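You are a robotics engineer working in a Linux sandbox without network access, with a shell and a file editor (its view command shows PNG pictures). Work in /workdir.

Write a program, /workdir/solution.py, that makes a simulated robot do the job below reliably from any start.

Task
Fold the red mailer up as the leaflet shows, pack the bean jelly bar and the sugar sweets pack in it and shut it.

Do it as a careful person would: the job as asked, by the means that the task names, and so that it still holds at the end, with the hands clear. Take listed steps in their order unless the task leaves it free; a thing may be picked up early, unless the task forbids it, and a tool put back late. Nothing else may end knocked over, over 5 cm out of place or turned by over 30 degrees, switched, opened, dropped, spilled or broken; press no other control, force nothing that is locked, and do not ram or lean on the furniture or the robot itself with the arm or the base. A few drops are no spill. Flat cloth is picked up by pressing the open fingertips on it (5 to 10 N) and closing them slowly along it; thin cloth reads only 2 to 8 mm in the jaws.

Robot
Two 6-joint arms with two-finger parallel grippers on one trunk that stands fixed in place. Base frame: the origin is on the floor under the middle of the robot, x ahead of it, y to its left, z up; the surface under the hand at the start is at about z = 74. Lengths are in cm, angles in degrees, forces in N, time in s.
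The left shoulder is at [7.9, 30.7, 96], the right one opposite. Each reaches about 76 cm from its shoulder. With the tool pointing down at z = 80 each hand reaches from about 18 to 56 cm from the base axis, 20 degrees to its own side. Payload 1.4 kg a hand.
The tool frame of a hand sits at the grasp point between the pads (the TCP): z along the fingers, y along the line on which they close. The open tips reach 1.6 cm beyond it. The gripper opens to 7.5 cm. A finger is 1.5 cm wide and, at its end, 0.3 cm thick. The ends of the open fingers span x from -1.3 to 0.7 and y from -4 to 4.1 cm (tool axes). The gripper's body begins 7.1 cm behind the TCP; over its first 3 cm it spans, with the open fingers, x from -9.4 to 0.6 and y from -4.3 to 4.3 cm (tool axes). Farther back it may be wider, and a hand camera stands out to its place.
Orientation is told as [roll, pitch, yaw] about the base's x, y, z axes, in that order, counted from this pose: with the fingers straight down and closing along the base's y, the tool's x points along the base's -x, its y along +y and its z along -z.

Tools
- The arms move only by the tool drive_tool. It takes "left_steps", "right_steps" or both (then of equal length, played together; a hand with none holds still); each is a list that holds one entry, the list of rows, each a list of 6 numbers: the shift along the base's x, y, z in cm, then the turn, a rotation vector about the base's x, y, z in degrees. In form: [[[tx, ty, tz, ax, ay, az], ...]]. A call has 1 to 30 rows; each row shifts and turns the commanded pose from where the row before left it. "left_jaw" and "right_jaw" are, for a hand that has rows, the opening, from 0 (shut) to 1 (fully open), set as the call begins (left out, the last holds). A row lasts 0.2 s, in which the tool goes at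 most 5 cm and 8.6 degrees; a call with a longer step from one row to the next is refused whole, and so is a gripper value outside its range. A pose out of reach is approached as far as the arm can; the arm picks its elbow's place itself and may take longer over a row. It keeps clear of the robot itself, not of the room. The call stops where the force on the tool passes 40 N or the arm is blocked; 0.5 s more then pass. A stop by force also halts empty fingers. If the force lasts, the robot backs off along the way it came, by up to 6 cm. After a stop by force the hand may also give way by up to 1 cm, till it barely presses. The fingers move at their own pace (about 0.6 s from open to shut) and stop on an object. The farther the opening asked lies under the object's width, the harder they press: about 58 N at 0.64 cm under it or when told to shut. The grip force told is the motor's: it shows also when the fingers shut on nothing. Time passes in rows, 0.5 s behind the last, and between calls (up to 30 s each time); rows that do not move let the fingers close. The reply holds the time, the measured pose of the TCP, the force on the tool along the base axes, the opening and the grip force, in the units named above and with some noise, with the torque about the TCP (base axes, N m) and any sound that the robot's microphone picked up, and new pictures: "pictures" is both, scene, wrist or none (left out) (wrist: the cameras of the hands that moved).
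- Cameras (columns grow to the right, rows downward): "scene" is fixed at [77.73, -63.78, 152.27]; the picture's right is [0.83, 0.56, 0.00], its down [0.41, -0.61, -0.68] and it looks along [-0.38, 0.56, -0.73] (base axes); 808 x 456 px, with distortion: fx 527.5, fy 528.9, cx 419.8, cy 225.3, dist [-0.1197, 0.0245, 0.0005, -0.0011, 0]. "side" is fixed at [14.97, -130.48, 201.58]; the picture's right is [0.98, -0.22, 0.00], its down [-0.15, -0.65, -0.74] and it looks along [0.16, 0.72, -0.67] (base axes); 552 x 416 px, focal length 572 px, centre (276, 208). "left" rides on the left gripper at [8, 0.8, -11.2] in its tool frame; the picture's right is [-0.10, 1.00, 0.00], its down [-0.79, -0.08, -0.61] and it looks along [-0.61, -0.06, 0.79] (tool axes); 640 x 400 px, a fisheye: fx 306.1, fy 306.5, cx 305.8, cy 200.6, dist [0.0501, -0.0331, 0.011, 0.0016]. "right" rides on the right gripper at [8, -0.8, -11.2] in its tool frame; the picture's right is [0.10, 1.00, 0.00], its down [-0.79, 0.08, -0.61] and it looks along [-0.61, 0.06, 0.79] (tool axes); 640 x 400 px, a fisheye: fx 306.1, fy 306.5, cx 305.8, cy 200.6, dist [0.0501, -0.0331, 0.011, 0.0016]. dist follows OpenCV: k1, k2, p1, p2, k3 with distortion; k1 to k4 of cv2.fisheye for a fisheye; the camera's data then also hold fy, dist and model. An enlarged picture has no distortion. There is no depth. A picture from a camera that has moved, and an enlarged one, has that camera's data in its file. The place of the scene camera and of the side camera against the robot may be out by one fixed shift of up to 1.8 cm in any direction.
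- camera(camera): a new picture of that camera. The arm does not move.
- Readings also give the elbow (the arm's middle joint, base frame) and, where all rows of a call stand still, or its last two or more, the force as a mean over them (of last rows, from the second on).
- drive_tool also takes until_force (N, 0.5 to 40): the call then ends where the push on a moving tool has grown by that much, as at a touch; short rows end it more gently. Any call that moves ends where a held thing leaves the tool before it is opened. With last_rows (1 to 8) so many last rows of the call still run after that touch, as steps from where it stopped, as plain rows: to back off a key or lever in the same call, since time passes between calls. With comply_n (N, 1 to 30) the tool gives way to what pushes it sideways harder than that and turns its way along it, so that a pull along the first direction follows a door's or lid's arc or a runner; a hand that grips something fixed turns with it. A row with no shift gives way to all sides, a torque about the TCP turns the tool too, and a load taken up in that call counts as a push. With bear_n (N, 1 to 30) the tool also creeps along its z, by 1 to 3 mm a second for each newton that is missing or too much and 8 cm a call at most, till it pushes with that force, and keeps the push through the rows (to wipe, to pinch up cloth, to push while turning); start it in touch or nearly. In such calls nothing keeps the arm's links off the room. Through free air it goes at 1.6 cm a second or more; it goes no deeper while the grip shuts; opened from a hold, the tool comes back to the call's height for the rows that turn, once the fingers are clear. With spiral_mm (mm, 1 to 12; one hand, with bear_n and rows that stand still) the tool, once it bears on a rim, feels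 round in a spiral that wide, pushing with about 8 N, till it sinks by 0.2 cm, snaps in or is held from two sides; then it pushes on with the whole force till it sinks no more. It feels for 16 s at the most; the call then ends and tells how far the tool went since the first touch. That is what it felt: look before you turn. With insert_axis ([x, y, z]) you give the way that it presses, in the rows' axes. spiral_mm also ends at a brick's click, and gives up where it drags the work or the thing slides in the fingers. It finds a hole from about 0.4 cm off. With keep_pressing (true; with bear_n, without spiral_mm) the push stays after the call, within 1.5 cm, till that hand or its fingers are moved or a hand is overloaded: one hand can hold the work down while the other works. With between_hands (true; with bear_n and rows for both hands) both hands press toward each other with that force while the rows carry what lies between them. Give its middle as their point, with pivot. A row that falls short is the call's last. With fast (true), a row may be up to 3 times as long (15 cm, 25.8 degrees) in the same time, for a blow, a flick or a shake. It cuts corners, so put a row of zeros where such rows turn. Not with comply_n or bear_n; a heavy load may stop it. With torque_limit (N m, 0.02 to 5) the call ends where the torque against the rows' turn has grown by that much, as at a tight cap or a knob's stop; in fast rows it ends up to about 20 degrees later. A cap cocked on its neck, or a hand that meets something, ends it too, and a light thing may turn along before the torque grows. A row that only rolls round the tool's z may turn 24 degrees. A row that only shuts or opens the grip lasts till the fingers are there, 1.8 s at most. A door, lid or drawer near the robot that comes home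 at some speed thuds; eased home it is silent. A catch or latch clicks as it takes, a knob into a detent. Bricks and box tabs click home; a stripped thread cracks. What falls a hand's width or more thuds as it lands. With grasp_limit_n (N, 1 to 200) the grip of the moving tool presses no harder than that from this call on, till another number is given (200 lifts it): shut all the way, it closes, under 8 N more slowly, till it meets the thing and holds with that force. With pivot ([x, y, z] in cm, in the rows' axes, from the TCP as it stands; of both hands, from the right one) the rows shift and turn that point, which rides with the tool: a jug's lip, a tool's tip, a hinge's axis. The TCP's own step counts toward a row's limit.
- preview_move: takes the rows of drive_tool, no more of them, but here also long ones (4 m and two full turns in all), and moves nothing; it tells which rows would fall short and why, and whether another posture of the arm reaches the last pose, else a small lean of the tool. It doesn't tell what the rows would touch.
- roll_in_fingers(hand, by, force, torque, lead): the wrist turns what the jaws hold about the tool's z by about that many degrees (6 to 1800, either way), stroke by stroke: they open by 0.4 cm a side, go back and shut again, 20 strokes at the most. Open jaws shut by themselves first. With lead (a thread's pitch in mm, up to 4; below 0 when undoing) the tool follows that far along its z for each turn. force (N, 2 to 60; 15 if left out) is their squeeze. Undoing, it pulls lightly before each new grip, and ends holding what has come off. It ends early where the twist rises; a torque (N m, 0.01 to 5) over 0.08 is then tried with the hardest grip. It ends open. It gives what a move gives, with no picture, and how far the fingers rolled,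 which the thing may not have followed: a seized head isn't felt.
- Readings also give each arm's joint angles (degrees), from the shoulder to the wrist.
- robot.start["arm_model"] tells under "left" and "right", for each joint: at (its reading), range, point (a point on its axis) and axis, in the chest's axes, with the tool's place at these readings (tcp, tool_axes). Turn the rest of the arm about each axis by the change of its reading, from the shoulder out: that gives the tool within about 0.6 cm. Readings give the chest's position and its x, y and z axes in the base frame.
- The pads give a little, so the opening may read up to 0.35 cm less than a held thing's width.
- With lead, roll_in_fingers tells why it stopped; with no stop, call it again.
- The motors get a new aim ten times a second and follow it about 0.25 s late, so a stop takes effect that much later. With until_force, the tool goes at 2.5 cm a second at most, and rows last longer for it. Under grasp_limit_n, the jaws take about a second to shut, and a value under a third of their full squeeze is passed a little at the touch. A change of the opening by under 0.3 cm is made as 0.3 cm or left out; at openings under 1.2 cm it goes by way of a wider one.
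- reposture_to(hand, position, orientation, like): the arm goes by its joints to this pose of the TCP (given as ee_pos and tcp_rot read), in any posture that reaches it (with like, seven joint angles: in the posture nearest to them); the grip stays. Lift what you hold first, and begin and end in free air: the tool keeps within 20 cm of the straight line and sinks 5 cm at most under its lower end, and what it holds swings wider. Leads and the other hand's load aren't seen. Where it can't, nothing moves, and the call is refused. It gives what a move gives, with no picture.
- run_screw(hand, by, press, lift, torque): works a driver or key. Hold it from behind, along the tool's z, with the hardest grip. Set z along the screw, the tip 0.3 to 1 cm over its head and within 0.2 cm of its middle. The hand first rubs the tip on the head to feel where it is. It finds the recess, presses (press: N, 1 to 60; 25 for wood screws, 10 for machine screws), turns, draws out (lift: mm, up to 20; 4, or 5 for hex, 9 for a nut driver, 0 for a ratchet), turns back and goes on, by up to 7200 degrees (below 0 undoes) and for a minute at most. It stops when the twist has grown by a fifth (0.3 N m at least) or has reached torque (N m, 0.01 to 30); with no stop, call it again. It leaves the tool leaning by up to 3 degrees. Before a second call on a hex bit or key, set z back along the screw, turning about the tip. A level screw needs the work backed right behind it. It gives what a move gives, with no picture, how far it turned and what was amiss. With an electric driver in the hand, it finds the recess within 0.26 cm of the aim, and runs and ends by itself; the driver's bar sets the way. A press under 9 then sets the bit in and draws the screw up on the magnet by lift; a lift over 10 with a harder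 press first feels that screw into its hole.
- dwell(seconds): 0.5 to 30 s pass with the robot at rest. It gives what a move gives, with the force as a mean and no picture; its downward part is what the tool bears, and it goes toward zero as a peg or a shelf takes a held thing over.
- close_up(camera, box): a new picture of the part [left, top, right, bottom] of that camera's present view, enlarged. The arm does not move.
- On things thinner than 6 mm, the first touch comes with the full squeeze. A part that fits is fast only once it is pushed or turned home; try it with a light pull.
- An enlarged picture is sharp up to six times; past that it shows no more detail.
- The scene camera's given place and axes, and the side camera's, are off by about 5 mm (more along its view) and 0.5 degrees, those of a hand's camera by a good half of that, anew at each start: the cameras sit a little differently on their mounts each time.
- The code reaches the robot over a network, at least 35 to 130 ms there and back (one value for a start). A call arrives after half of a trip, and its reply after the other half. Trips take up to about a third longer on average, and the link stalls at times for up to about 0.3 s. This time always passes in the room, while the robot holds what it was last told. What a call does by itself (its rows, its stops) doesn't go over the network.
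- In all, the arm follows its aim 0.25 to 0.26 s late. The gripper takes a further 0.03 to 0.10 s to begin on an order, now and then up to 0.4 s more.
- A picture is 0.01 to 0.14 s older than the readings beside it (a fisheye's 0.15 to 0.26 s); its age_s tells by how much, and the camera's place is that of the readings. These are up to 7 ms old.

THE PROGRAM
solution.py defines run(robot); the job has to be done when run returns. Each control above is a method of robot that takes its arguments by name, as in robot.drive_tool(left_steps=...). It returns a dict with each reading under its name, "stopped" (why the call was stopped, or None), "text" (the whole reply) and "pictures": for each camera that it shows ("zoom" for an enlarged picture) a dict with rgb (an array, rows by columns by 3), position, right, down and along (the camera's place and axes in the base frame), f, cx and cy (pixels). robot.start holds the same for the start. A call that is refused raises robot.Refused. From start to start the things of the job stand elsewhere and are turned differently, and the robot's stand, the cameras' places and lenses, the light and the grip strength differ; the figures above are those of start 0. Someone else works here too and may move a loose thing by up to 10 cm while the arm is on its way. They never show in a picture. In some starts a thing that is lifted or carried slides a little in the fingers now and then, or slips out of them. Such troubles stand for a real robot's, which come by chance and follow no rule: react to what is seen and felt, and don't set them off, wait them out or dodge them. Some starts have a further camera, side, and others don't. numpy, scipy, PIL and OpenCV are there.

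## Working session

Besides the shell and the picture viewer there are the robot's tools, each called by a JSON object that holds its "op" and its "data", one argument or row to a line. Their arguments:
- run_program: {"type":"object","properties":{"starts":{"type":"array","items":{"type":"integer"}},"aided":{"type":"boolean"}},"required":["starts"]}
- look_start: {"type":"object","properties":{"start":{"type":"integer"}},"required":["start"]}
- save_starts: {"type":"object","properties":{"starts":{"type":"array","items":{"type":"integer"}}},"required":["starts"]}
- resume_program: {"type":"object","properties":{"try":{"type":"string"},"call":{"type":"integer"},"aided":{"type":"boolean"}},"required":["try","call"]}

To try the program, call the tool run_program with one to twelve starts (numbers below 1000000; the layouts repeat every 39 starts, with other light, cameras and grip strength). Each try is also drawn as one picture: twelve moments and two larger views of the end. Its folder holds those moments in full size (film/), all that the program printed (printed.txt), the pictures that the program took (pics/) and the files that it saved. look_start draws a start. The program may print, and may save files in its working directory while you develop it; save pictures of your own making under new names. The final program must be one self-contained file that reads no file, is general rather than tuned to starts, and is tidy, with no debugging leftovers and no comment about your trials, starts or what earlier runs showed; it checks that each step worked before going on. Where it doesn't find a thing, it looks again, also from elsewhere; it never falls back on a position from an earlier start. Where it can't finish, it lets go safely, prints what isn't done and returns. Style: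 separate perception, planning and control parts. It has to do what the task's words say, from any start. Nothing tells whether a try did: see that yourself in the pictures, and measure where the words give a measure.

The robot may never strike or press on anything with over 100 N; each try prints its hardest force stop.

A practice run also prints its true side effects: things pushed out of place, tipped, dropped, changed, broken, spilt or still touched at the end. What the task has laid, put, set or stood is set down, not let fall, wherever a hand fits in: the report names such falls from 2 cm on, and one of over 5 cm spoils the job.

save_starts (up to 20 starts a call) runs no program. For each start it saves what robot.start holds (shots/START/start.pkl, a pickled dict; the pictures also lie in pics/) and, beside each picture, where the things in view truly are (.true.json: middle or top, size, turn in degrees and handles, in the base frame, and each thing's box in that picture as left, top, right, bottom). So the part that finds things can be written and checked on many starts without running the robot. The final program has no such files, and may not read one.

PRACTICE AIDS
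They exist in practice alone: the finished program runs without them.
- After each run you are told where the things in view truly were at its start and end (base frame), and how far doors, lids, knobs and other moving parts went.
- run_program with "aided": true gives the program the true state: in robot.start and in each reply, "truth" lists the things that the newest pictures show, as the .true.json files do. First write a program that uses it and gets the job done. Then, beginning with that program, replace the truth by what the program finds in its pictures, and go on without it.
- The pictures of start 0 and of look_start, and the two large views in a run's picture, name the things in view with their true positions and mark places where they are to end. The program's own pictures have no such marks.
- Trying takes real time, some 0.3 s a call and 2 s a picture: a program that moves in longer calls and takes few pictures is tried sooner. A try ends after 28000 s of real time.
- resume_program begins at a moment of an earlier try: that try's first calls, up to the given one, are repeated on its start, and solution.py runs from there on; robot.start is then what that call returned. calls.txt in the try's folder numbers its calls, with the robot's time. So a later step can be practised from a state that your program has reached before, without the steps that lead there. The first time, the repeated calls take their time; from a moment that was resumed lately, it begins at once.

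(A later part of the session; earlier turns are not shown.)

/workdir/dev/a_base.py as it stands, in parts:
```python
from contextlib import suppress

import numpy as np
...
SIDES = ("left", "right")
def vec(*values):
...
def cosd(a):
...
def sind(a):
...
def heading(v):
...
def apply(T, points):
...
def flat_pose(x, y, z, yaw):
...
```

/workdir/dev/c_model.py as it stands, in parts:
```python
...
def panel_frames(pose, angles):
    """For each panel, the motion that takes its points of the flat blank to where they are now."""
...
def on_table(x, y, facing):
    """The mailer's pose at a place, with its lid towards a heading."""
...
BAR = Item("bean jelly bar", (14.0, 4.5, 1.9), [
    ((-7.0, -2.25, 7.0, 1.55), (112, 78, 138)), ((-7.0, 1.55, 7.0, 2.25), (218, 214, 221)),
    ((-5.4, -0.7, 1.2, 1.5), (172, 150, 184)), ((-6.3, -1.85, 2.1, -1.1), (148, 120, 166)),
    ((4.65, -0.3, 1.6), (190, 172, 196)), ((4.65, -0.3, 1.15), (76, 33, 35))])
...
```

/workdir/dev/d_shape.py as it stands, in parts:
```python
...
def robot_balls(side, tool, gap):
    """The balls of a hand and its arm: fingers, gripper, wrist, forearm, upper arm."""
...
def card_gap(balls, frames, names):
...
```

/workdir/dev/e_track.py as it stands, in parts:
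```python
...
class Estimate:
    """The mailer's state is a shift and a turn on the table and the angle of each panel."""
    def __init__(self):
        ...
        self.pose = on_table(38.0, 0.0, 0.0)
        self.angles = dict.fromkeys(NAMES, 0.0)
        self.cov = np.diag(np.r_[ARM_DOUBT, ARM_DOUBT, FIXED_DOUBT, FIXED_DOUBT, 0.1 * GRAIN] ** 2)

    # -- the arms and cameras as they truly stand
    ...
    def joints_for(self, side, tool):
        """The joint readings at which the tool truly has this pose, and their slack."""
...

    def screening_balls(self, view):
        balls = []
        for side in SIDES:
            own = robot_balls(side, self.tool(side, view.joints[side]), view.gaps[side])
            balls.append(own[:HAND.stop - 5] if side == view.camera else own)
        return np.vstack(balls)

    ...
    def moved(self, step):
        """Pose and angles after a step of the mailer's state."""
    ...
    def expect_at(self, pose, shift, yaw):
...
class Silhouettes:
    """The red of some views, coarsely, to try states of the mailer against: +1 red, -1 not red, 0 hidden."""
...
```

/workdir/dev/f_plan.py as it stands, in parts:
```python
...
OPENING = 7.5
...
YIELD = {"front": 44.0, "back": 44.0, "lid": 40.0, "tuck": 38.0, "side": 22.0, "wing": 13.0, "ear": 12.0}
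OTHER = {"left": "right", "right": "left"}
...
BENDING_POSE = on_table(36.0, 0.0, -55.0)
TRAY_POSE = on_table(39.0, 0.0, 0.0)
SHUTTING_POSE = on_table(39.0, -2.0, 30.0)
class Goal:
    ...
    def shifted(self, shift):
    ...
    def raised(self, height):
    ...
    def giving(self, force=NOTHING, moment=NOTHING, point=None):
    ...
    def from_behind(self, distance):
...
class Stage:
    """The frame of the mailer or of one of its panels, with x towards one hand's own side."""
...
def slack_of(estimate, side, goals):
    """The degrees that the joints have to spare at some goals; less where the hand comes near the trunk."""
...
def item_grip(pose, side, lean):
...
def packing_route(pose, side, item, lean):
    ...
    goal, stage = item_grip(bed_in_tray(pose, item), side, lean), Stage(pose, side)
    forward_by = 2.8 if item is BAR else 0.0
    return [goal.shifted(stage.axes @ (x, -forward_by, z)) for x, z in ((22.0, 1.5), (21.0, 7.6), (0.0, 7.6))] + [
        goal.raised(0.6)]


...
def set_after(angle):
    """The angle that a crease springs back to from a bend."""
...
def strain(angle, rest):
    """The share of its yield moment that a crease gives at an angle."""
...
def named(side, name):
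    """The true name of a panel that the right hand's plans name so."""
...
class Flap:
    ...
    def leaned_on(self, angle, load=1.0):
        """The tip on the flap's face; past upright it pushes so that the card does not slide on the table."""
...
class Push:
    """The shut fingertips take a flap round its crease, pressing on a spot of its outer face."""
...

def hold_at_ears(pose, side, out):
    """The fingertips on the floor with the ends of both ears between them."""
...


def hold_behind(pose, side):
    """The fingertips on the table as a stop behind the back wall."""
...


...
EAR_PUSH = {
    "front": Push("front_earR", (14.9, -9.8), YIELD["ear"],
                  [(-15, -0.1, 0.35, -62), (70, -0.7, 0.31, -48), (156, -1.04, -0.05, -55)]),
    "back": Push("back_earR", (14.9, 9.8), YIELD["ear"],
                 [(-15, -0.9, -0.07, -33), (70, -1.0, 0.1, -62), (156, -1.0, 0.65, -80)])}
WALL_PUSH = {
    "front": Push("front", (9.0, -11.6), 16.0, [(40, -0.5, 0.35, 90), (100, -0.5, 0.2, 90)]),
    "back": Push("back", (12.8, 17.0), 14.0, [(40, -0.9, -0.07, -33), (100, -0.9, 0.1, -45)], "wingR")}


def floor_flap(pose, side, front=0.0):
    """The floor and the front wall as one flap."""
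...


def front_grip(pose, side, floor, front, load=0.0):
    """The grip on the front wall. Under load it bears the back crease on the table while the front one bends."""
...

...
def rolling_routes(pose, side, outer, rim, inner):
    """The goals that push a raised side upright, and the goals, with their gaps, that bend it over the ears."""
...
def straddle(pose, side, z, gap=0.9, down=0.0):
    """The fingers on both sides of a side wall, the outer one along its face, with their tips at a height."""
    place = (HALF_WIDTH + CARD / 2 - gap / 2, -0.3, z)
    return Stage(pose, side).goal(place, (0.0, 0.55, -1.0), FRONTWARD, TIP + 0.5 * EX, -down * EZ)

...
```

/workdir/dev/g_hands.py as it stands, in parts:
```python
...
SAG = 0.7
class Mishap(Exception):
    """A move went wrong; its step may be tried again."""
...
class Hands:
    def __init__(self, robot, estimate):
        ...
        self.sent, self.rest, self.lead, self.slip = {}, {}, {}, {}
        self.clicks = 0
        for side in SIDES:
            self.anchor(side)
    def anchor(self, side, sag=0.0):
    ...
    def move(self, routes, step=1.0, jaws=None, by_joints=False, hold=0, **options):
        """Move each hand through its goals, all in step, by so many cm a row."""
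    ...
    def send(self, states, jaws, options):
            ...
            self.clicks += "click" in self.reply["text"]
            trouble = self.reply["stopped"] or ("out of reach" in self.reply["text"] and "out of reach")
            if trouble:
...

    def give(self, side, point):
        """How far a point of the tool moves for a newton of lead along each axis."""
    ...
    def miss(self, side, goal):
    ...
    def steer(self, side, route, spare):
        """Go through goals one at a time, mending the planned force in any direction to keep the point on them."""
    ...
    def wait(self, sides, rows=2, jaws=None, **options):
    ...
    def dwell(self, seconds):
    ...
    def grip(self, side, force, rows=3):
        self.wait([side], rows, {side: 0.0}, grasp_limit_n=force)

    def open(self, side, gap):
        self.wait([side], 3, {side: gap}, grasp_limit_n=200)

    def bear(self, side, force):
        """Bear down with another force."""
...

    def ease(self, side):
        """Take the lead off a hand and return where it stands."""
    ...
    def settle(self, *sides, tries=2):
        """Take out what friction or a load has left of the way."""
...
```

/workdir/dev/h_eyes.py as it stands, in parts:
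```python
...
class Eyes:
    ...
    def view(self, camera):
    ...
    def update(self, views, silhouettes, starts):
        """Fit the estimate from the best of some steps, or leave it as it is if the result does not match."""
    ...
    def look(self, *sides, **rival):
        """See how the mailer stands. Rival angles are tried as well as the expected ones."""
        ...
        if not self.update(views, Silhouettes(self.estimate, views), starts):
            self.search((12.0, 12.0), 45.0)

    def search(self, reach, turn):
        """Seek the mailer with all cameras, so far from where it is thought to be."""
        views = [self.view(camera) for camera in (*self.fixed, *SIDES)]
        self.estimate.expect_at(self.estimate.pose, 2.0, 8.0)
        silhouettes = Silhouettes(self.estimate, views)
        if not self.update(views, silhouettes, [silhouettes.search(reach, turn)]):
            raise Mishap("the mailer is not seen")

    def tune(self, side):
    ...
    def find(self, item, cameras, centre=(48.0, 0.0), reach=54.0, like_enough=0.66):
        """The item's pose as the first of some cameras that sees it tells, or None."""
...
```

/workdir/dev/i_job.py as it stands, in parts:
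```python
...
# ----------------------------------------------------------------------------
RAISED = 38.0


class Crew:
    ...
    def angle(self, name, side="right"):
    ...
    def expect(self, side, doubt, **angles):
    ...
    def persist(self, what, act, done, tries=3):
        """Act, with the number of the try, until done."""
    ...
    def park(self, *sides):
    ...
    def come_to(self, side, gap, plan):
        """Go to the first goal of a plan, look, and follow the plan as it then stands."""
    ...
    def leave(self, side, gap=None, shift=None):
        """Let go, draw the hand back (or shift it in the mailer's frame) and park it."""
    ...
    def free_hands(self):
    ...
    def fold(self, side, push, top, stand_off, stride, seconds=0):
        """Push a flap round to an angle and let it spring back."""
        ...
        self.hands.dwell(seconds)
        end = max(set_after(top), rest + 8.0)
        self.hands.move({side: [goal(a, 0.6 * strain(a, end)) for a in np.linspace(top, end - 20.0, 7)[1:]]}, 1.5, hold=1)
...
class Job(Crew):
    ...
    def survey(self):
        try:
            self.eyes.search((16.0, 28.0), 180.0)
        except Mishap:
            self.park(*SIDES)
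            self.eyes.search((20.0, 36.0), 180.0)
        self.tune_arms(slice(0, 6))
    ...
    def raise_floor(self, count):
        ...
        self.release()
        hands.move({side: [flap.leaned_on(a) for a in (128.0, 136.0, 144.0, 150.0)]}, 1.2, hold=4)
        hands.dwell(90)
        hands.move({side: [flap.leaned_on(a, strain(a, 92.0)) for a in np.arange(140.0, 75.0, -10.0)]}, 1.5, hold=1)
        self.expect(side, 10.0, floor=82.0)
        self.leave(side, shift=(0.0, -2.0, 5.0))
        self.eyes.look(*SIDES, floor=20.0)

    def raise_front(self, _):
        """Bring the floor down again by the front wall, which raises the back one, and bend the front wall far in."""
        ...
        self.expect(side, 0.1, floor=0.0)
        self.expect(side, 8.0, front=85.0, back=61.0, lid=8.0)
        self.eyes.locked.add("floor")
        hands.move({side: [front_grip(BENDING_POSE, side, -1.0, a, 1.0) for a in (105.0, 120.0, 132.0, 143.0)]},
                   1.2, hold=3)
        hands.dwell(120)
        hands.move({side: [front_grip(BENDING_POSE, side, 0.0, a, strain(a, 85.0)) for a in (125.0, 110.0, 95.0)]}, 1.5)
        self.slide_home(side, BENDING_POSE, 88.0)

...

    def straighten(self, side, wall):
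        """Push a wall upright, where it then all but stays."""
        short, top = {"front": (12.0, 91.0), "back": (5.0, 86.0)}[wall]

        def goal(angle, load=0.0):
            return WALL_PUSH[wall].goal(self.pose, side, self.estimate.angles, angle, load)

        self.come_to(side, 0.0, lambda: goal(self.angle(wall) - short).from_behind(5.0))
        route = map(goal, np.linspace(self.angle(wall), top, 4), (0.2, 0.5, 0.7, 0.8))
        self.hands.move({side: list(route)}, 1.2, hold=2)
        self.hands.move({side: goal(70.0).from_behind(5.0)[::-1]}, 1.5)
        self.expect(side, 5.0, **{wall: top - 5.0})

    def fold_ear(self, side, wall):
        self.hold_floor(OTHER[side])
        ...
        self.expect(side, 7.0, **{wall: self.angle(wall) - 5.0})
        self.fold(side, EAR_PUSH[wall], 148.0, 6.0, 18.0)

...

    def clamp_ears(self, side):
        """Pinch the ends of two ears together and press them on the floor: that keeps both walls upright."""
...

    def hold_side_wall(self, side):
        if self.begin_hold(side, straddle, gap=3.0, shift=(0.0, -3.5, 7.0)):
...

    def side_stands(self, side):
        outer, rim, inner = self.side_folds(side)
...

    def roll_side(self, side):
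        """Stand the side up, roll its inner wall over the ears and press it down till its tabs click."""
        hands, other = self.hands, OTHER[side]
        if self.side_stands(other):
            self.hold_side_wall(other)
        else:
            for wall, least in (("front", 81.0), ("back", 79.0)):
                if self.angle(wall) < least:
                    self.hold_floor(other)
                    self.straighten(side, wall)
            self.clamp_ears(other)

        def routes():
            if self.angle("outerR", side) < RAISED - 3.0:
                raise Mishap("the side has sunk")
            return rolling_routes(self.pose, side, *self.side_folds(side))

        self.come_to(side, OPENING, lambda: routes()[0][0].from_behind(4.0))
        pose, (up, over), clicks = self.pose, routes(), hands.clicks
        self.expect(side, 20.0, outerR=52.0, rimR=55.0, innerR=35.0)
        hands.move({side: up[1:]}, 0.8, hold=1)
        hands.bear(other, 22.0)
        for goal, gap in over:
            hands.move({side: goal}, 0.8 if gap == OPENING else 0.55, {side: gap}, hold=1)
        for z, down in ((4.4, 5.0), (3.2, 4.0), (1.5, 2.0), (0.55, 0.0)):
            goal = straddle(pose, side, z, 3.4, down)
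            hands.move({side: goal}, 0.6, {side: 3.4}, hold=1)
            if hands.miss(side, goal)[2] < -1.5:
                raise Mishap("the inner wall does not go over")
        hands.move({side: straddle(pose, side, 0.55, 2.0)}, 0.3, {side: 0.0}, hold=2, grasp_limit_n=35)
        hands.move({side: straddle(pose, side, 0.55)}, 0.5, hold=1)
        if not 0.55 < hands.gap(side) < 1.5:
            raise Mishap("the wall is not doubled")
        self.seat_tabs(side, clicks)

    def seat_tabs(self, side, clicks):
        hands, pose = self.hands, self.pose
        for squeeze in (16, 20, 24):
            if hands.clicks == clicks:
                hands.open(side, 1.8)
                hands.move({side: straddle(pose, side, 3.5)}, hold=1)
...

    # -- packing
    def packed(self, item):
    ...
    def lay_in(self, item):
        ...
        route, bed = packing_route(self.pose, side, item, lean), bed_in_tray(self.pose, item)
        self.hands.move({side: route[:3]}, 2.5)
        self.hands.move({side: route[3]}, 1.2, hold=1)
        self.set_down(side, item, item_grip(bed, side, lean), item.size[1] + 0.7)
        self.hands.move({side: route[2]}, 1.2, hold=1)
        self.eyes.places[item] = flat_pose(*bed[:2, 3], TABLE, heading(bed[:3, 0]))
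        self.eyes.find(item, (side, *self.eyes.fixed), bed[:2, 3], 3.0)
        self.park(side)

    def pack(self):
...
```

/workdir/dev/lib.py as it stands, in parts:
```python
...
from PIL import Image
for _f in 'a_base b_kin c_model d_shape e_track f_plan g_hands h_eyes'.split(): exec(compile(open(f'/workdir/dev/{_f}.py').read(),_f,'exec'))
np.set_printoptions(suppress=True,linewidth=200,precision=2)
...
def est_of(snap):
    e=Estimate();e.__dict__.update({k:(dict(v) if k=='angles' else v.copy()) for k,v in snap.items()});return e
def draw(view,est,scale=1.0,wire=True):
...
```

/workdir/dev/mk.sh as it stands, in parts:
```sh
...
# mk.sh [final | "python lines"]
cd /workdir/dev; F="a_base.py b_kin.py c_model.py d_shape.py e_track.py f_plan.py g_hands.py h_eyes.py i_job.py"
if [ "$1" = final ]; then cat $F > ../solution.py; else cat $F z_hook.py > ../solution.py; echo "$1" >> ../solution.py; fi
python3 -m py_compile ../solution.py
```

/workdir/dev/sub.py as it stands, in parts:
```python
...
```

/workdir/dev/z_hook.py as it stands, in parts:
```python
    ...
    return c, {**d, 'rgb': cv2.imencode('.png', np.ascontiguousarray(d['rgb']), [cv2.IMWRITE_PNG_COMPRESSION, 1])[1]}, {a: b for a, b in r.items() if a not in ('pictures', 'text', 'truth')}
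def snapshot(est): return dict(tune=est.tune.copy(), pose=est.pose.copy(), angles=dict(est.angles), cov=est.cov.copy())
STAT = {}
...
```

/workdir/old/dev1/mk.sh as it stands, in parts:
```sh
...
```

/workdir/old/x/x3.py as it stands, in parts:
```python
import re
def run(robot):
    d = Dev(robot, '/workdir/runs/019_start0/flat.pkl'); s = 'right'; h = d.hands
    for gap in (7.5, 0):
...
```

```bash
cd /workdir/dev; mkdir -p ../bak/080 && cp *.py ../bak/080/; cat > ../tmp/ed.py <<'E'
exec(open('/workdir/dev/sub.py').read())
def cut(file,a,b,new=''):
    p='/workdir/dev/'+file; s=open(p).read(); i=s.index(a); j=s.index(b,i); open(p,'w').write(s[:i]+new+s[j:])
sub('a_base.py','from contextlib import suppress\n','import re\nfrom contextlib import suppress\n')
# ---- hands
sub('g_hands.py','''        self.clicks = 0
''','''        self.clicks, self.gripping = 0, set()
''')
cut('g_hands.py','''            trouble = self.reply["stopped"] or''','''    def give(self''','''            self.heed(set(states))

    def heed(self, moved):
        """Answer a stop or a shortfall of the last call. A card that slips off fingers that only guide it is no harm."""
        stopped = self.reply["stopped"]
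        shortfalls = re.findall(r"short by ([\\d.]+) cm and ([\\d.]+) degrees", self.reply["text"])
        if stopped:
            harmless = "left the tool" in stopped and not moved & self.gripping
            for side in sorted(SIDES, key=moved.__contains__):
                self.take_up(side, harmless if side in moved else np.any(self.lead[side]))
            if not harmless:
                raise Mishap(stopped)
        elif any(float(shift) > 1.0 or float(turn) > 5.0 for shift, turn in shortfalls):
            for side in moved:
                self.anchor(side, SAG)
            raise Mishap("out of reach")

    def take_up(self, side, going_on):
        """A stop takes aim and lead off both hands; give them back to a hand that is to go on."""
        rest, lead, slip = self.rest[side], self.lead[side], self.slip[side]
        self.anchor(side, SAG)
        if going_on:
            start = self.rest[side]
            shares = np.linspace(0.0, 1.0, 6 + int(np.abs(rest + lead - start).sum() / 4.0))[1:]
            self.send({side: [(start + (rest - start) * s, lead * s, slip * s) for s in shares]}, {}, {})

''')
sub('g_hands.py','''        self.wait([side], rows, {side: 0.0}, grasp_limit_n=force)
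''','''        self.wait([side], rows, {side: 0.0}, grasp_limit_n=force)
        self.gripping.add(side)
''')
sub('g_hands.py','''    def open(self, side, gap):
''','''    def open(self, side, gap):
        self.gripping.discard(side)
''')
cut('g_hands.py','    def bear(self','    def ease(')
# ---- plan
sub('f_plan.py','TRAY_POSE = on_table(39.0, 0.0, 0.0)','TRAY_POSE = on_table(40.5, 0.0, 0.0)')
cut('f_plan.py','def hold_at_ears','def hold_behind')
sub('f_plan.py','''def floor_flap(pose''','''FLOOR_PUSH = Push("floor", (7.5, 1.1), YIELD["back"], [(125, -0.6, 0.5, 140)])


def floor_flap(pose''')
sub('f_plan.py','''"wingR")}


FLOOR_PUSH''','''"wingR")}
FLOOR_PUSH''')
sub('f_plan.py','''def front_grip(pose''','''def on_floor_face(pose, side, angles, floor, load):
    """The shut fingertips press the leaning floor down near its crease, so steeply that the card does not slide."""
    goal, way = FLOOR_PUSH.goal(pose, side, angles, floor, 1.0), pose[:3, :3] @ vec(0.0, sind(15.0), -cosd(15.0))
    return goal.giving(load * way * (goal.force @ goal.force) / (way @ goal.force))


def front_grip(pose''')
sub('f_plan.py','''    forward_by = 2.8 if item is BAR else 0.0
    return [goal.shifted(stage.axes @ (x, -forward_by, z)) for x, z in ((22.0, 1.5), (21.0, 7.6), (0.0, 7.6))] + [
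        goal.raised(0.6)]''','''    shifts = (22.0, -4.0, 1.5), (21.0, -4.0, 7.8), (0.0, -4.0, 7.8), (0.0, -2.8 * (item is BAR), 7.2), (0.0, 0.0, 0.6)
    return [goal.shifted(stage.axes @ shift) for shift in shifts]''')
sub('f_plan.py','''gap / 2, -0.3, z)
    return Stage(pose, side).goal(place, (0.0, 0.55, -1.0)''','''gap / 2, -1.0, z)
    return Stage(pose, side).goal(place, (0.0, 0.47, -1.0)''')
# ---- track / eyes
sub('e_track.py','''        self.angles = dict.fromkeys(NAMES, 0.0)
''','''        self.angles = dict.fromkeys(NAMES, 0.0)
        self.filled = False
''')
sub('e_track.py','''    def screening_balls(self, view):
        balls = []
''','''    def screening_balls(self, view):
        """What may hide the card: the arms, and the things in the tray."""
        balls = [[*apply(self.pose, (x, y, 0.8)), 2.0] for x in np.arange(-6.0, 6.1, 2.0)
                 for y in np.arange(-4.0, 5.0, 2.9) if self.filled]
''')
sub('h_eyes.py','''            self.search((12.0, 12.0), 45.0)

    def search(self, reach, turn):
        """Seek the mailer with all cameras, so far from where it is thought to be."""
        views = [self.view(camera) for camera in (*self.fixed, *SIDES)]
        self.estimate.expect_at(self.estimate.pose, 2.0, 8.0)
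        silhouettes = Silhouettes(self.estimate, views)
        if not self.update(views, silhouettes, [silhouettes.search(reach, turn)]):
            raise Mishap("the mailer is not seen")
''','''            self.search(((12.0, 12.0), 45.0), ((20.0, 32.0), 180.0))

    def search(self, *ranges):
        """Seek the mailer with all cameras, within ever wider ranges of shift and turn."""
        views = [self.view(camera) for camera in (*self.fixed, *SIDES)]
        self.estimate.expect_at(self.estimate.pose, 2.0, 8.0)
        silhouettes = Silhouettes(self.estimate, views)
        if not any(self.update(views, silhouettes, [silhouettes.search(*span)]) for span in ranges):
            raise Mishap("the mailer is not seen")
''')
# ---- job
sub('i_job.py','self.eyes.search((16.0, 28.0), 180.0)','self.eyes.search(((16.0, 28.0), 180.0))')
sub('i_job.py','self.eyes.search((20.0, 36.0), 180.0)','self.eyes.search(((20.0, 36.0), 180.0))')
cut('i_job.py','''        hands.move({side: [flap.leaned_on(a) for a in (128.0''','''    def raise_front''','''        hands.move({side: [flap.leaned_on(a) for a in (126.0, 132.0)]}, 1.2, hold=4)
        self.expect(side, 6.0, floor=131.0)
        self.press_back_crease("left")
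        hands.move({side: [flap.leaned_on(a, strain(a, 98.0)) for a in np.arange(125.0, 80.0, -10.0)]}, 1.5, hold=1)
        self.expect(side, 10.0, floor=88.0)
        self.leave(side, shift=(0.0, -2.0, 5.0))
        self.eyes.look(*SIDES, floor=20.0)

    def press_back_crease(self, side):
        """While the other hand keeps the floor leaning over the lid, press it down further."""
        def goal(angle, load=0.0):
            return on_floor_face(self.pose, side, self.estimate.angles, angle, load)

        self.come_to(side, 0.0, lambda: goal(self.angle("floor") - 10.0).from_behind(5.0))
        start = self.angle("floor")
        if start < 112.0:
            raise Mishap("the floor does not lean over")
        self.hands.move({side: goal(start)}, 0.6)
        self.hands.steer(side, [goal(a, load) for a, load in (
            (start + 3.0, 0.5), (max(start, 140.0), 0.9), (147.0, 1.0), (153.0, 1.0), (153.0, 1.0))], 4.0)
        self.hands.dwell(60)
        self.hands.move({side: [goal(140.0, 0.6), goal(start - 2.0, 0.1), goal(start - 12.0)]}, 0.8, hold=1)
        self.expect(side, 6.0, floor=start)
        self.leave(side)

''')
sub('i_job.py','for a in (105.0, 120.0, 132.0, 143.0)]','for a in (105.0, 120.0, 135.0, 152.0)]')
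sub('i_job.py','''        hands.dwell(120)
        hands.move({side: [front_grip(BENDING_POSE, side, 0.0, a, strain(a, 85.0)) for a in (125.0, 110.0, 95.0)]}, 1.5)
''','''        hands.dwell(90)
        hands.move({side: [front_grip(BENDING_POSE, side, 0.0, a, strain(a, 88.0)) for a in (130.0, 110.0, 95.0)]}, 1.5)
        self.expect(side, 10.0, back=52.0)
''')
cut('i_job.py','''    def straighten(''','''    def fold_ear(''','''    def straighten(self, side, wall):
        """Push a wall upright, till its ears stand on the floor; it then all but stays."""
        short, top = {"front": (12.0, 94.0), "back": (5.0, 95.0)}[wall]

        def goal(angle, load=0.0):
            return WALL_PUSH[wall].goal(self.pose, side, self.estimate.angles, angle, load)

        self.come_to(side, 0.0, lambda: goal(self.angle(wall) - short).from_behind(5.0))
        route = map(goal, np.linspace(self.angle(wall), top, 4), (0.2, 0.6, 1.0, 1.3))
        self.hands.move({side: list(route)}, 1.0, hold=4)
        self.hands.move({side: [goal(85.0), *goal(72.0).from_behind(5.0)[::-1]]}, 1.5)
        self.expect(side, 3.0, **{wall: 87.0})

''')
sub('i_job.py','self.fold(side, EAR_PUSH[wall], 148.0, 6.0, 18.0)','self.fold(side, EAR_PUSH[wall], 148.0, 6.0, 18.0, 15)')
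sub('i_job.py','end = max(set_after(top), rest + 8.0)','end = max(set_after(top) + 6.0 * (seconds > 0), rest + 8.0)')
cut('i_job.py','    def clamp_ears','    def hold_side_wall')
cut('i_job.py','    def side_stands','    # -- packing','''    def roll_side(self, side):
        """Stand a raised side up and bend its inner wall over the ears."""
        def routes():
            if self.angle("outerR", side) < RAISED - 3.0:
                raise Mishap("the side has sunk")
            return rolling_routes(self.pose, side, *self.side_folds(side))

        self.come_to(side, OPENING, lambda: routes()[0][0].from_behind(4.0))
        up, over = routes()
        self.expect(side, 15.0, outerR=52.0, rimR=45.0, innerR=20.0)
        self.hands.move({side: up[1:]}, 0.8, hold=1)
        for goal, gap in over:
            self.hands.move({side: goal}, 0.8 if gap == OPENING else 0.55, {side: gap}, hold=1)

    def double_side(self, side):
        """Come down astride the side, which turns its inner wall in, and squeeze the two walls together."""
        hands = self.hands
        for z, down in ((4.4, 5.0), (3.2, 4.0), (1.5, 2.0), (0.55, 0.0)):
            goal = straddle(self.pose, side, z, 3.4, down)
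            hands.move({side: goal}, 0.6, {side: 3.4}, hold=1)
            if hands.miss(side, goal)[2] < -1.5:
                raise Mishap("the inner wall does not go over")
        self.expect(side, 12.0, outerR=52.0, rimR=45.0, innerR=68.0)
        hands.move({side: straddle(self.pose, side, 0.55, 2.0)}, 0.3, {side: 0.0}, hold=2, grasp_limit_n=35)
        hands.move({side: straddle(self.pose, side, 0.55)}, 0.5, hold=1)
        if not 0.55 < hands.gap(side) < 1.5:
            raise Mishap("the wall is not doubled")

    def seat_tabs(self, side, clicked):
        """Draw the inner wall down with the pads till its tabs click, then press on the wall's top."""
        hands, pose = self.hands, self.pose
        for squeeze in (16, 12, 20):
            if not clicked():
                hands.open(side, 1.8)
                hands.move({side: straddle(pose, side, 3.5)}, hold=1)
                hands.grip(side, squeeze)
                hands.move({side: straddle(pose, side, 2.5, down=27.0)}, 0.6, hold=2)
                hands.ease(side)
        hands.open(side, 2.2)
        hands.move({side: [straddle(pose, side, 3.0), straddle(pose, side, 7.8)]}, 1.5)
        if not clicked():
            self.expect(side, 6.0, outerR=88.0, rimR=68.0, innerR=95.0)
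            self.eyes.look(side, **{named(side, name): angle for name, angle in SPRUNG.items()})
        if clicked() or self.angle("outerR", side) > 84.0:
            hands.move({side: straddle(pose, side, 7.5, 1.5)}, jaws={side: 0.0}, hold=4)
            hands.settle(side)
            hands.move({side: straddle(pose, side, 6.55, 1.5, 19.0 if clicked() else 26.0)}, 0.6, hold=2)
            hands.move({side: straddle(pose, side, 6.55, 1.5)})
        hands.move({side: straddle(pose, side, 8.0).from_behind(6.0)[::-1]}, 1.5, hold=1)

    def fold_side(self, side, first, clicked):
        self.persist(f"raise the {side} side", lambda count: self.lift_side(side, count),
                     lambda: self.angle("outerR", side) > RAISED, 4)
        if first:
            self.hold_floor(OTHER[side])
        else:
            self.hold_side_wall(OTHER[side])
        if self.angle("outerR", side) > 78.0:
            self.come_to(side, 3.4, lambda: straddle(self.pose, side, 8.0, 3.4).from_behind(3.0))
        else:
            for wall in ("front", "back") * first:
                self.straighten(side, wall)
            self.roll_side(side)
        self.double_side(side)
        self.seat_tabs(side, clicked)

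    def lock_side(self, side, first):
        def clicked():
            return self.hands.clicks > clicks

        clicks = self.hands.clicks
        self.persist(f"lock the {side} side", lambda _: self.fold_side(side, first, clicked), clicked, 4)
        self.expect(side, 0.3, outerR=89.6, rimR=87.0, innerR=93.0, front_earR=89.6, back_earR=89.6)
        self.expect(side, 2.0 if first else 0.5, front=89.0, back=89.0)
        self.eyes.locked |= {named(side, name + "R") for name in ("outer", "rim", "inner", "front_ear", "back_ear")}

    def fold_sides(self):
        self.lock_side("right", True)
        self.lock_side("left", False)
        self.eyes.locked |= {"front", "back"}
        self.free_hands()
        self.eyes.look(*SIDES)

''')
sub('i_job.py','RAISED = 38.0\n','RAISED = 38.0\nSPRUNG = {"outerR": 52.0, "rimR": 45.0, "innerR": 68.0}\n')
sub('i_job.py','self.expect(side, 12.0, outerR=52.0, rimR=45.0, innerR=68.0)','self.expect(side, 12.0, **SPRUNG)')
sub('i_job.py','''        self.hands.move({side: route[:3]}, 2.5)
        self.hands.move({side: route[3]}, 1.2, hold=1)
        self.set_down(side, item, item_grip(bed, side, lean), item.size[1] + 0.7)
        self.hands.move({side: route[2]}, 1.2, hold=1)
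        self.eyes.places[item] = flat_pose(*bed[:2, 3], TABLE, heading(bed[:3, 0]))
        self.eyes.find(item, (side, *self.eyes.fixed), bed[:2, 3], 3.0)
        self.park(side)
''','''        self.hands.move({side: route[:4]}, 2.0, hold=1)
        self.hands.move({side: route[4]}, 1.2, hold=1)
        self.estimate.filled = True
        self.set_down(side, item, item_grip(bed, side, lean), item.size[1] + 0.7)
        self.hands.move({side: [route[3], route[2]]}, 1.2, hold=1)
        self.eyes.places[item] = flat_pose(*bed[:2, 3], TABLE, heading(bed[:3, 0]))
        self.eyes.find(item, (side,), bed[:2, 3], 3.0)
        self.park(side)
        self.eyes.look(side)
''')
sub('z_hook.py',"cov=est.cov.copy())","cov=est.cov.copy(), filled=est.filled)")
sub('lib.py',"(dict(v) if k=='angles' else v.copy())","(dict(v) if k=='angles' else v if k=='filled' else v.copy())")
E
python3 ../tmp/ed.py && ./mk.sh final && sed -n 60,120p ../tmp/dry.py
```

```text
        if names[0]=='seat_tabs' and 'grasp_limit_n' in k: r['text']='click'
        return r
    def dwell(s,**k): return s.reply()
def _look(self,*sides,**rival): FK.pics+=len(sides)+len(self.fixed);FK.looks+=1
def _search(self,*a,**k): m=FK.T['red mailer'];self.estimate.pose=flat_pose(*m['centre'][:2],TABLE,m['yaw'])
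def _find(self,item,*a,**k): FK.pics+=1;self.places[item]=FK.items[item];return FK.items[item]
Eyes.look,Eyes.search,Eyes.find,Eyes.tune=_look,_search,_find,lambda *a:None
_J=Job.__init__
def _init(self,robot):
    global JOB;JOB=self;_J(self,robot)
Job.__init__=_init
class Enough(BaseException): pass
_p=Crew.persist
def _persist(self,what,act,done,*a,**k):
    if UNTIL and what.startswith(UNTIL): raise Enough
    def logged(c):
        if c or what.startswith(('set','turn')): FK.log.append(f'{what[:12]}#{c}')
        act(c)
    return _p(self,what,logged,done,*a,**k)
Crew.persist=_persist
_m=Mishap.__init__
def _hm(self,*a): _m(self,*a);FK.log.append('MISHAP '+a[0])
Mishap.__init__=_hm
UNTIL=sys.argv[2] if len(sys.argv)>2 else None
for n in eval(sys.argv[1]):
    FK=Fake(n);FK.pics=FK.looks=0;t=time.time()
    try: run(FK)
    except Enough: pass
    print(n,'calls',FK.n,'rows',FK.rows,'looks',FK.looks,'pics',FK.pics,f'{time.time()-t:.0f}s',*FK.log)
    for (w,a),v in FK.out.items(): print('    ',w,a,v)
```

```bash
cd /workdir; python3 tmp/dry.py '[5]' 2>&1 | cut -c1-150
```

```text
Traceback (most recent call last):
  File "/workdir/tmp/dry.py", line 86, in <module>
    try: run(FK)
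         ~~~^^^^
  File "i_job.py", line 686, in run
  File "i_job.py", line 391, in fold_ears
  File "/workdir/tmp/dry.py", line 78, in _persist
    return _p(self,what,logged,done,*a,**k)
  File "i_job.py", line 35, in persist
    else: s.g[x]={'grip_card':.25,'clamp_ears':.4}.get(names[0],.9)
    ^^^^^^
  File "/workdir/tmp/dry.py", line 77, in logged
    act(c)
    ~~~^^^
  File "i_job.py", line 391, in <lambda>
  File "i_job.py", line 384, in fold_ear
  File "i_job.py", line 377, in straighten
  File "g_hands.py", line 71, in move
    class Enough(BaseException): pass
            ^^^^^^^^^^^^^^^^^^^^^^^^^
  File "g_hands.py", line 106, in send
  File "/workdir/tmp/dry.py", line 43, in drive_tool
    assert np.linalg.norm(row[:3])<5 and np.linalg.norm(row[3:])<8.6,(row,w)
           ^^^^^^^^^^^^^^^^^^^^^^^^^^^^^^^^^^^^^^^^^^^^^^^^^^^^^^^^^
AssertionError: ([3.0418590201868128, -0.2761867739952919, 4.864527157856955, -0.7983552637136978, -10.80104121814291, 0.466506974574445], [('straight
```

```bash
cd /workdir; cat > tmp/t1.py <<'E'
exec(open('/workdir/dev/lib.py').read())
est=Estimate()
for x in (39,40.5):
  P=on_table(x,0,0)
  for w in ('back','front'):
    for a in (42,47,55,62,72,85,95):
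      g=WALL_PUSH[w].goal(P,'right',{**est.angles,'lid':3,'front':85},a)
      print(x,w,a,[(est.joints_for('right',h.pose)[0].round().tolist(),round(slack_of(est,'right',[h]))) for h in g.from_behind(5)])
E
python3 tmp/t1.py
```

```text
39 back 42 [([1.0, 83.0, 14.0, 87.0, 48.0, 25.0], -10), ([4.0, 83.0, 21.0, 76.0, 48.0, 30.0], -3)]
39 back 47 [([1.0, 78.0, 22.0, 83.0, 48.0, 26.0], -2), ([4.0, 75.0, 36.0, 68.0, 48.0, 31.0], 4)]
39 back 55 [([1.0, 66.0, 43.0, 72.0, 48.0, 28.0], 7), ([4.0, 66.0, 50.0, 61.0, 48.0, 33.0], 11)]
39 back 62 [([0.0, 59.0, 54.0, 67.0, 48.0, 30.0], 14), ([4.0, 60.0, 60.0, 56.0, 48.0, 35.0], 19)]
39 back 72 [([0.0, 51.0, 67.0, 61.0, 48.0, 32.0], 26), ([4.0, 53.0, 72.0, 50.0, 48.0, 38.0], 31)]
39 back 85 [([0.0, 42.0, 82.0, 53.0, 48.0, 35.0], 35), ([4.0, 45.0, 85.0, 43.0, 48.0, 41.0], 45)]
39 back 95 [([-0.0, 36.0, 91.0, 48.0, 48.0, 38.0], 40), ([5.0, 40.0, 95.0, 37.0, 49.0, 44.0], 47)]
39 front 42 [([47.0, -4.0, 156.0, -2.0, 86.0, -46.0], 7), ([48.0, 13.0, 153.0, -17.0, 86.0, -45.0], 10)]
39 front 47 [([46.0, -5.0, 154.0, 1.0, 85.0, -47.0], 9), ([47.0, 11.0, 152.0, -14.0, 85.0, -46.0], 11)]
39 front 55 [([44.0, -5.0, 151.0, 4.0, 83.0, -48.0], 13), ([45.0, 10.0, 150.0, -10.0, 84.0, -47.0], 15)]
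39 front 62 [([42.0, -5.0, 149.0, 7.0, 81.0, -50.0], 17), ([44.0, 10.0, 148.0, -7.0, 82.0, -48.0], 18)]
39 front 72 [([39.0, -3.0, 145.0, 10.0, 79.0, -51.0], 23), ([41.0, 10.0, 145.0, -3.0, 80.0, -50.0], 23)]
39 front 85 [([37.0, -1.0, 141.0, 14.0, 77.0, -53.0], 29), ([39.0, 11.0, 141.0, 1.0, 78.0, -51.0], 29)]
39 front 95 [([35.0, 1.0, 138.0, 16.0, 75.0, -55.0], 33), ([37.0, 13.0, 138.0, 4.0, 76.0, -52.0], 33)]
40.5 back 42 [([1.0, 83.0, 14.0, 86.0, 48.0, 25.0], -13), ([4.0, 87.0, 14.0, 79.0, 48.0, 30.0], -10)]
40.5 back 47 [([1.0, 82.0, 14.0, 87.0, 48.0, 26.0], -10), ([4.0, 86.0, 14.0, 80.0, 48.0, 31.0], -10)]
40.5 back 55 [([0.0, 75.0, 24.0, 82.0, 48.0, 28.0], -1), ([4.0, 73.0, 37.0, 68.0, 48.0, 33.0], 4)]
40.5 back 62 [([0.0, 64.0, 43.0, 72.0, 48.0, 30.0], 7), ([4.0, 65.0, 50.0, 61.0, 48.0, 35.0], 12)]
40.5 back 72 [([0.0, 55.0, 59.0, 64.0, 48.0, 32.0], 19), ([4.0, 57.0, 64.0, 54.0, 48.0, 38.0], 23)]
40.5 back 85 [([0.0, 45.0, 76.0, 56.0, 48.0, 35.0], 32), ([4.0, 48.0, 80.0, 45.0, 48.0, 41.0], 40)]
40.5 back 95 [([-0.0, 39.0, 86.0, 50.0, 48.0, 38.0], 38), ([4.0, 43.0, 89.0, 39.0, 49.0, 44.0], 47)]
40.5 front 42 [([44.0, -2.0, 153.0, -2.0, 84.0, -49.0], 12), ([45.0, 14.0, 151.0, -16.0, 85.0, -48.0], 16)]
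40.5 front 47 [([43.0, -3.0, 152.0, 1.0, 83.0, -49.0], 15), ([44.0, 13.0, 149.0, -13.0, 84.0, -48.0], 17)]
40.5 front 55 [([41.0, -3.0, 149.0, 4.0, 82.0, -51.0], 19), ([43.0, 12.0, 147.0, -9.0, 82.0, -49.0], 21)]
40.5 front 62 [([40.0, -2.0, 146.0, 7.0, 80.0, -52.0], 23), ([41.0, 12.0, 145.0, -6.0, 81.0, -50.0], 24)]
40.5 front 72 [([37.0, -1.0, 143.0, 11.0, 78.0, -53.0], 28), ([39.0, 12.0, 142.0, -2.0, 79.0, -51.0], 29)]
40.5 front 85 [([35.0, 2.0, 138.0, 14.0, 76.0, -55.0], 35), ([37.0, 14.0, 138.0, 3.0, 77.0, -53.0], 35)]
40.5 front 95 [([33.0, 4.0, 135.0, 17.0, 75.0, -56.0], 39), ([36.0, 15.0, 135.0, 5.0, 76.0, -54.0], 39)]
```

```bash
cd /workdir; cat > tmp/t1.py <<'E'
exec(open('/workdir/dev/lib.py').read())
est=Estimate()
P=on_table(39.5,0,0)
A={**est.angles,'lid':2,'front':85}
keep=[k for k in range(100) if k%13>2 or k>=26]
for spot in ((12.8,17.0),(12.6,16.0),(12.2,15.4)):
 for a in (42,50):
  res=[]
  for lx in (-0.9,-1.2,-1.5,-2.0):
    for ly in (-0.1,0,0.15,0.3,0.5):
      for be in (-90,-60,-33,0,30):
        push=Push('back',spot,14,[(40,lx,ly,be)],'wingR')
        g=push.goal(P,'right',A,a); sl=min(slack_of(est,'right',[h]) for h in g.from_behind(5))
        b=robot_balls('right',g.pose,0); F=panel_frames(P,{**A,'back':a})
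        cg=card_gap(b[[k for k in keep if k<len(b)]],F,NAMES); tg=card_gap(b[:3],F,NAMES)
        res.append((min(sl/4,4*cg+1),lx,ly,be,sl,cg,tg))
  for r in sorted(res,reverse=True)[:4]: print(spot,a,np.round(r,1))
E
python3 tmp/t1.py
```

```text
(12.8, 17.0) 42 [  1.5  -2.    0.3 -90.   24.4   0.1   0.6]
(12.8, 17.0) 42 [  1.5  -1.2   0.5 -90.   26.1   0.1   1.2]
(12.8, 17.0) 42 [  1.5  -2.    0.5 -90.   25.    0.1   0.6]
(12.8, 17.0) 42 [  1.4  -1.5   0.5 -90.   27.4   0.1   0.9]
(12.8, 17.0) 50 [  1.5  -2.    0.5 -90.   25.    0.1   0.6]
(12.8, 17.0) 50 [  1.2  -2.    0.3 -90.   24.4   0.    0.5]
(12.8, 17.0) 50 [  1.   -1.5   0.5 -90.   27.4  -0.    0.8]
(12.8, 17.0) 50 [  0.8  -2.    0.2 -90.   24.6  -0.    0.5]
(12.6, 16.0) 42 [  2.3  -2.    0.2 -90.   24.5   0.3   0.5]
(12.6, 16.0) 42 [  2.3  -2.    0.5 -90.   25.    0.3   0.6]
(12.6, 16.0) 42 [  2.3  -2.    0.3 -90.   24.4   0.3   0.6]
(12.6, 16.0) 42 [  2.2  -1.2   0.5 -90.   25.7   0.3   1.2]
(12.6, 16.0) 50 [  2.3  -2.    0.3 -90.   24.4   0.3   0.5]
(12.6, 16.0) 50 [  2.2  -2.    0.5 -90.   25.    0.3   0.6]
(12.6, 16.0) 50 [  2.2  -2.    0.2 -90.   24.6   0.3   0.5]
(12.6, 16.0) 50 [  1.9  -1.5   0.5 -90.   27.    0.2   0.8]
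(12.2, 15.4) 42 [  2.2  -2.    0.2 -90.   24.5   0.3   0.5]
(12.2, 15.4) 42 [  2.2  -2.    0.5 -90.   25.2   0.3   0.6]
(12.2, 15.4) 42 [  2.2  -2.    0.3 -90.   24.5   0.3   0.6]
(12.2, 15.4) 42 [  2.2  -1.2   0.5 -90.   25.    0.3   1.2]
(12.2, 15.4) 50 [  2.2  -2.    0.3 -90.   24.5   0.3   0.5]
(12.2, 15.4) 50 [  2.1  -2.    0.5 -90.   25.2   0.3   0.6]
(12.2, 15.4) 50 [  2.   -2.    0.2 -90.   24.5   0.3   0.5]
(12.2, 15.4) 50 [  1.8  -1.5   0.5 -90.   26.2   0.2   0.8]
```

```bash
cd /workdir/dev; cat > ../tmp/ed.py <<'E'
exec(open('/workdir/dev/sub.py').read())
sub('f_plan.py','on_table(40.5, 0.0, 0.0)','on_table(40.0, 0.0, 0.0)')
sub('f_plan.py','''gap / 2, -1.0, z)
    return Stage(pose, side).goal(place, (0.0, 0.47, -1.0)''','''gap / 2, -0.8, z)
    return Stage(pose, side).goal(place, (0.0, 0.45, -1.0)''')
sub('f_plan.py','''Push("back", (12.8, 17.0), 14.0, [(40, -0.9, -0.07, -33), (100, -0.9, 0.1, -45)], "wingR")}''','''Push("back", (12.7, 16.6), 14.0, [(48, -1.5, 0.25, -75), (75, -0.9, 0.05, -45)], "wingR")}''')
sub('i_job.py','135.0, 152.0)]','135.0, 150.0)]')
E
python3 ../tmp/ed.py; cd ..;  python3 tmp/dry.py '[5]' 2>&1 | cut -c1-150
```

```text
The mailer is folded, packed and shut.
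5 calls 427 rows 3145 looks 55 pics 191 14s set the bean#0 rake set the suga#0 turn the bla#0 turn the bla#1 turn the bla#2
     leave:69<release:81<raise_floor:297 lcard -1.1
     leave:69<release:81<raise_floor:297 ltable -1.3
     leave:75<release:81<raise_floor:297 lcard 0.7
     leave:69<release:81<free_hands:85 rcard -1.6
     double_side:458<fold_side:502<lock_side:510 rcard -1.1
     seat_tabs:476<fold_side:503<lock_side:510 rcard -1.1
     leave:69<release:81<free_hands:85 lcard -1.4
     leave:75<release:81<free_hands:85 lcard 1.2
     lift_side:425<fold_side:490<lock_side:510 lcard 0.9
     leave:75<release:81<free_hands:85 rcard 0.8
     come_to:63<hold_side_wall:431<fold_side:495 rcard 0.5
     hold_side_wall:433<fold_side:495<lock_side:510 rcard 0.8
     double_side:458<fold_side:502<lock_side:510 lcard -1.1
     double_side:462<fold_side:502<lock_side:510 lcard 1.0
     double_side:463<fold_side:502<lock_side:510 lcard 0.9
     seat_tabs:472<fold_side:503<lock_side:510 lcard 0.9
     seat_tabs:473<fold_side:503<lock_side:510 lcard 0.4
     seat_tabs:474<fold_side:503<lock_side:510 lcard 0.4
     seat_tabs:476<fold_side:503<lock_side:510 lcard -1.1
     seat_tabs:477<fold_side:503<lock_side:510 lcard 0.8
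     seat_tabs:478<fold_side:503<lock_side:510 lcard 0.5
     seat_tabs:483<fold_side:503<lock_side:510 lcard 0.9
     seat_tabs:486<fold_side:503<lock_side:510 lcard 0.9
     seat_tabs:487<fold_side:503<lock_side:510 lcard 0.7
     leave:71<release:81<free_hands:85 rcard 0.8
     lay_in:539<pack:551 rcard -0.5
     lay_in:540<pack:551 rcard -0.6
     lay_in:543<pack:551 rcard -0.6
     come_to:63<back_up:619<crease_tuck:634 litem -0.2
     back_up:621<crease_tuck:634<shut:674 litem -0.4
     tuck_in:667<shut:675 rcard -1.3
     leave:69<release:81<free_hands:85 ltable 0.9
     leave:69<release:81<free_hands:85 litem -0.4
     leave:75<release:81<free_hands:85 litem -0.1
```

```bash
cd /workdir/dev; sed -i 's/front=85.0, back=61.0, lid=8.0/front=87.0, back=75.0, lid=2.0/' i_job.py; ./mk.sh "OPT['until']='lay the'; OPT['peek']=('press_back_crease','raise_front','straighten','roll_side','double_side','seat_tabs'); OPT['cams']=('scene','side')"
```

```text
(no output)
```

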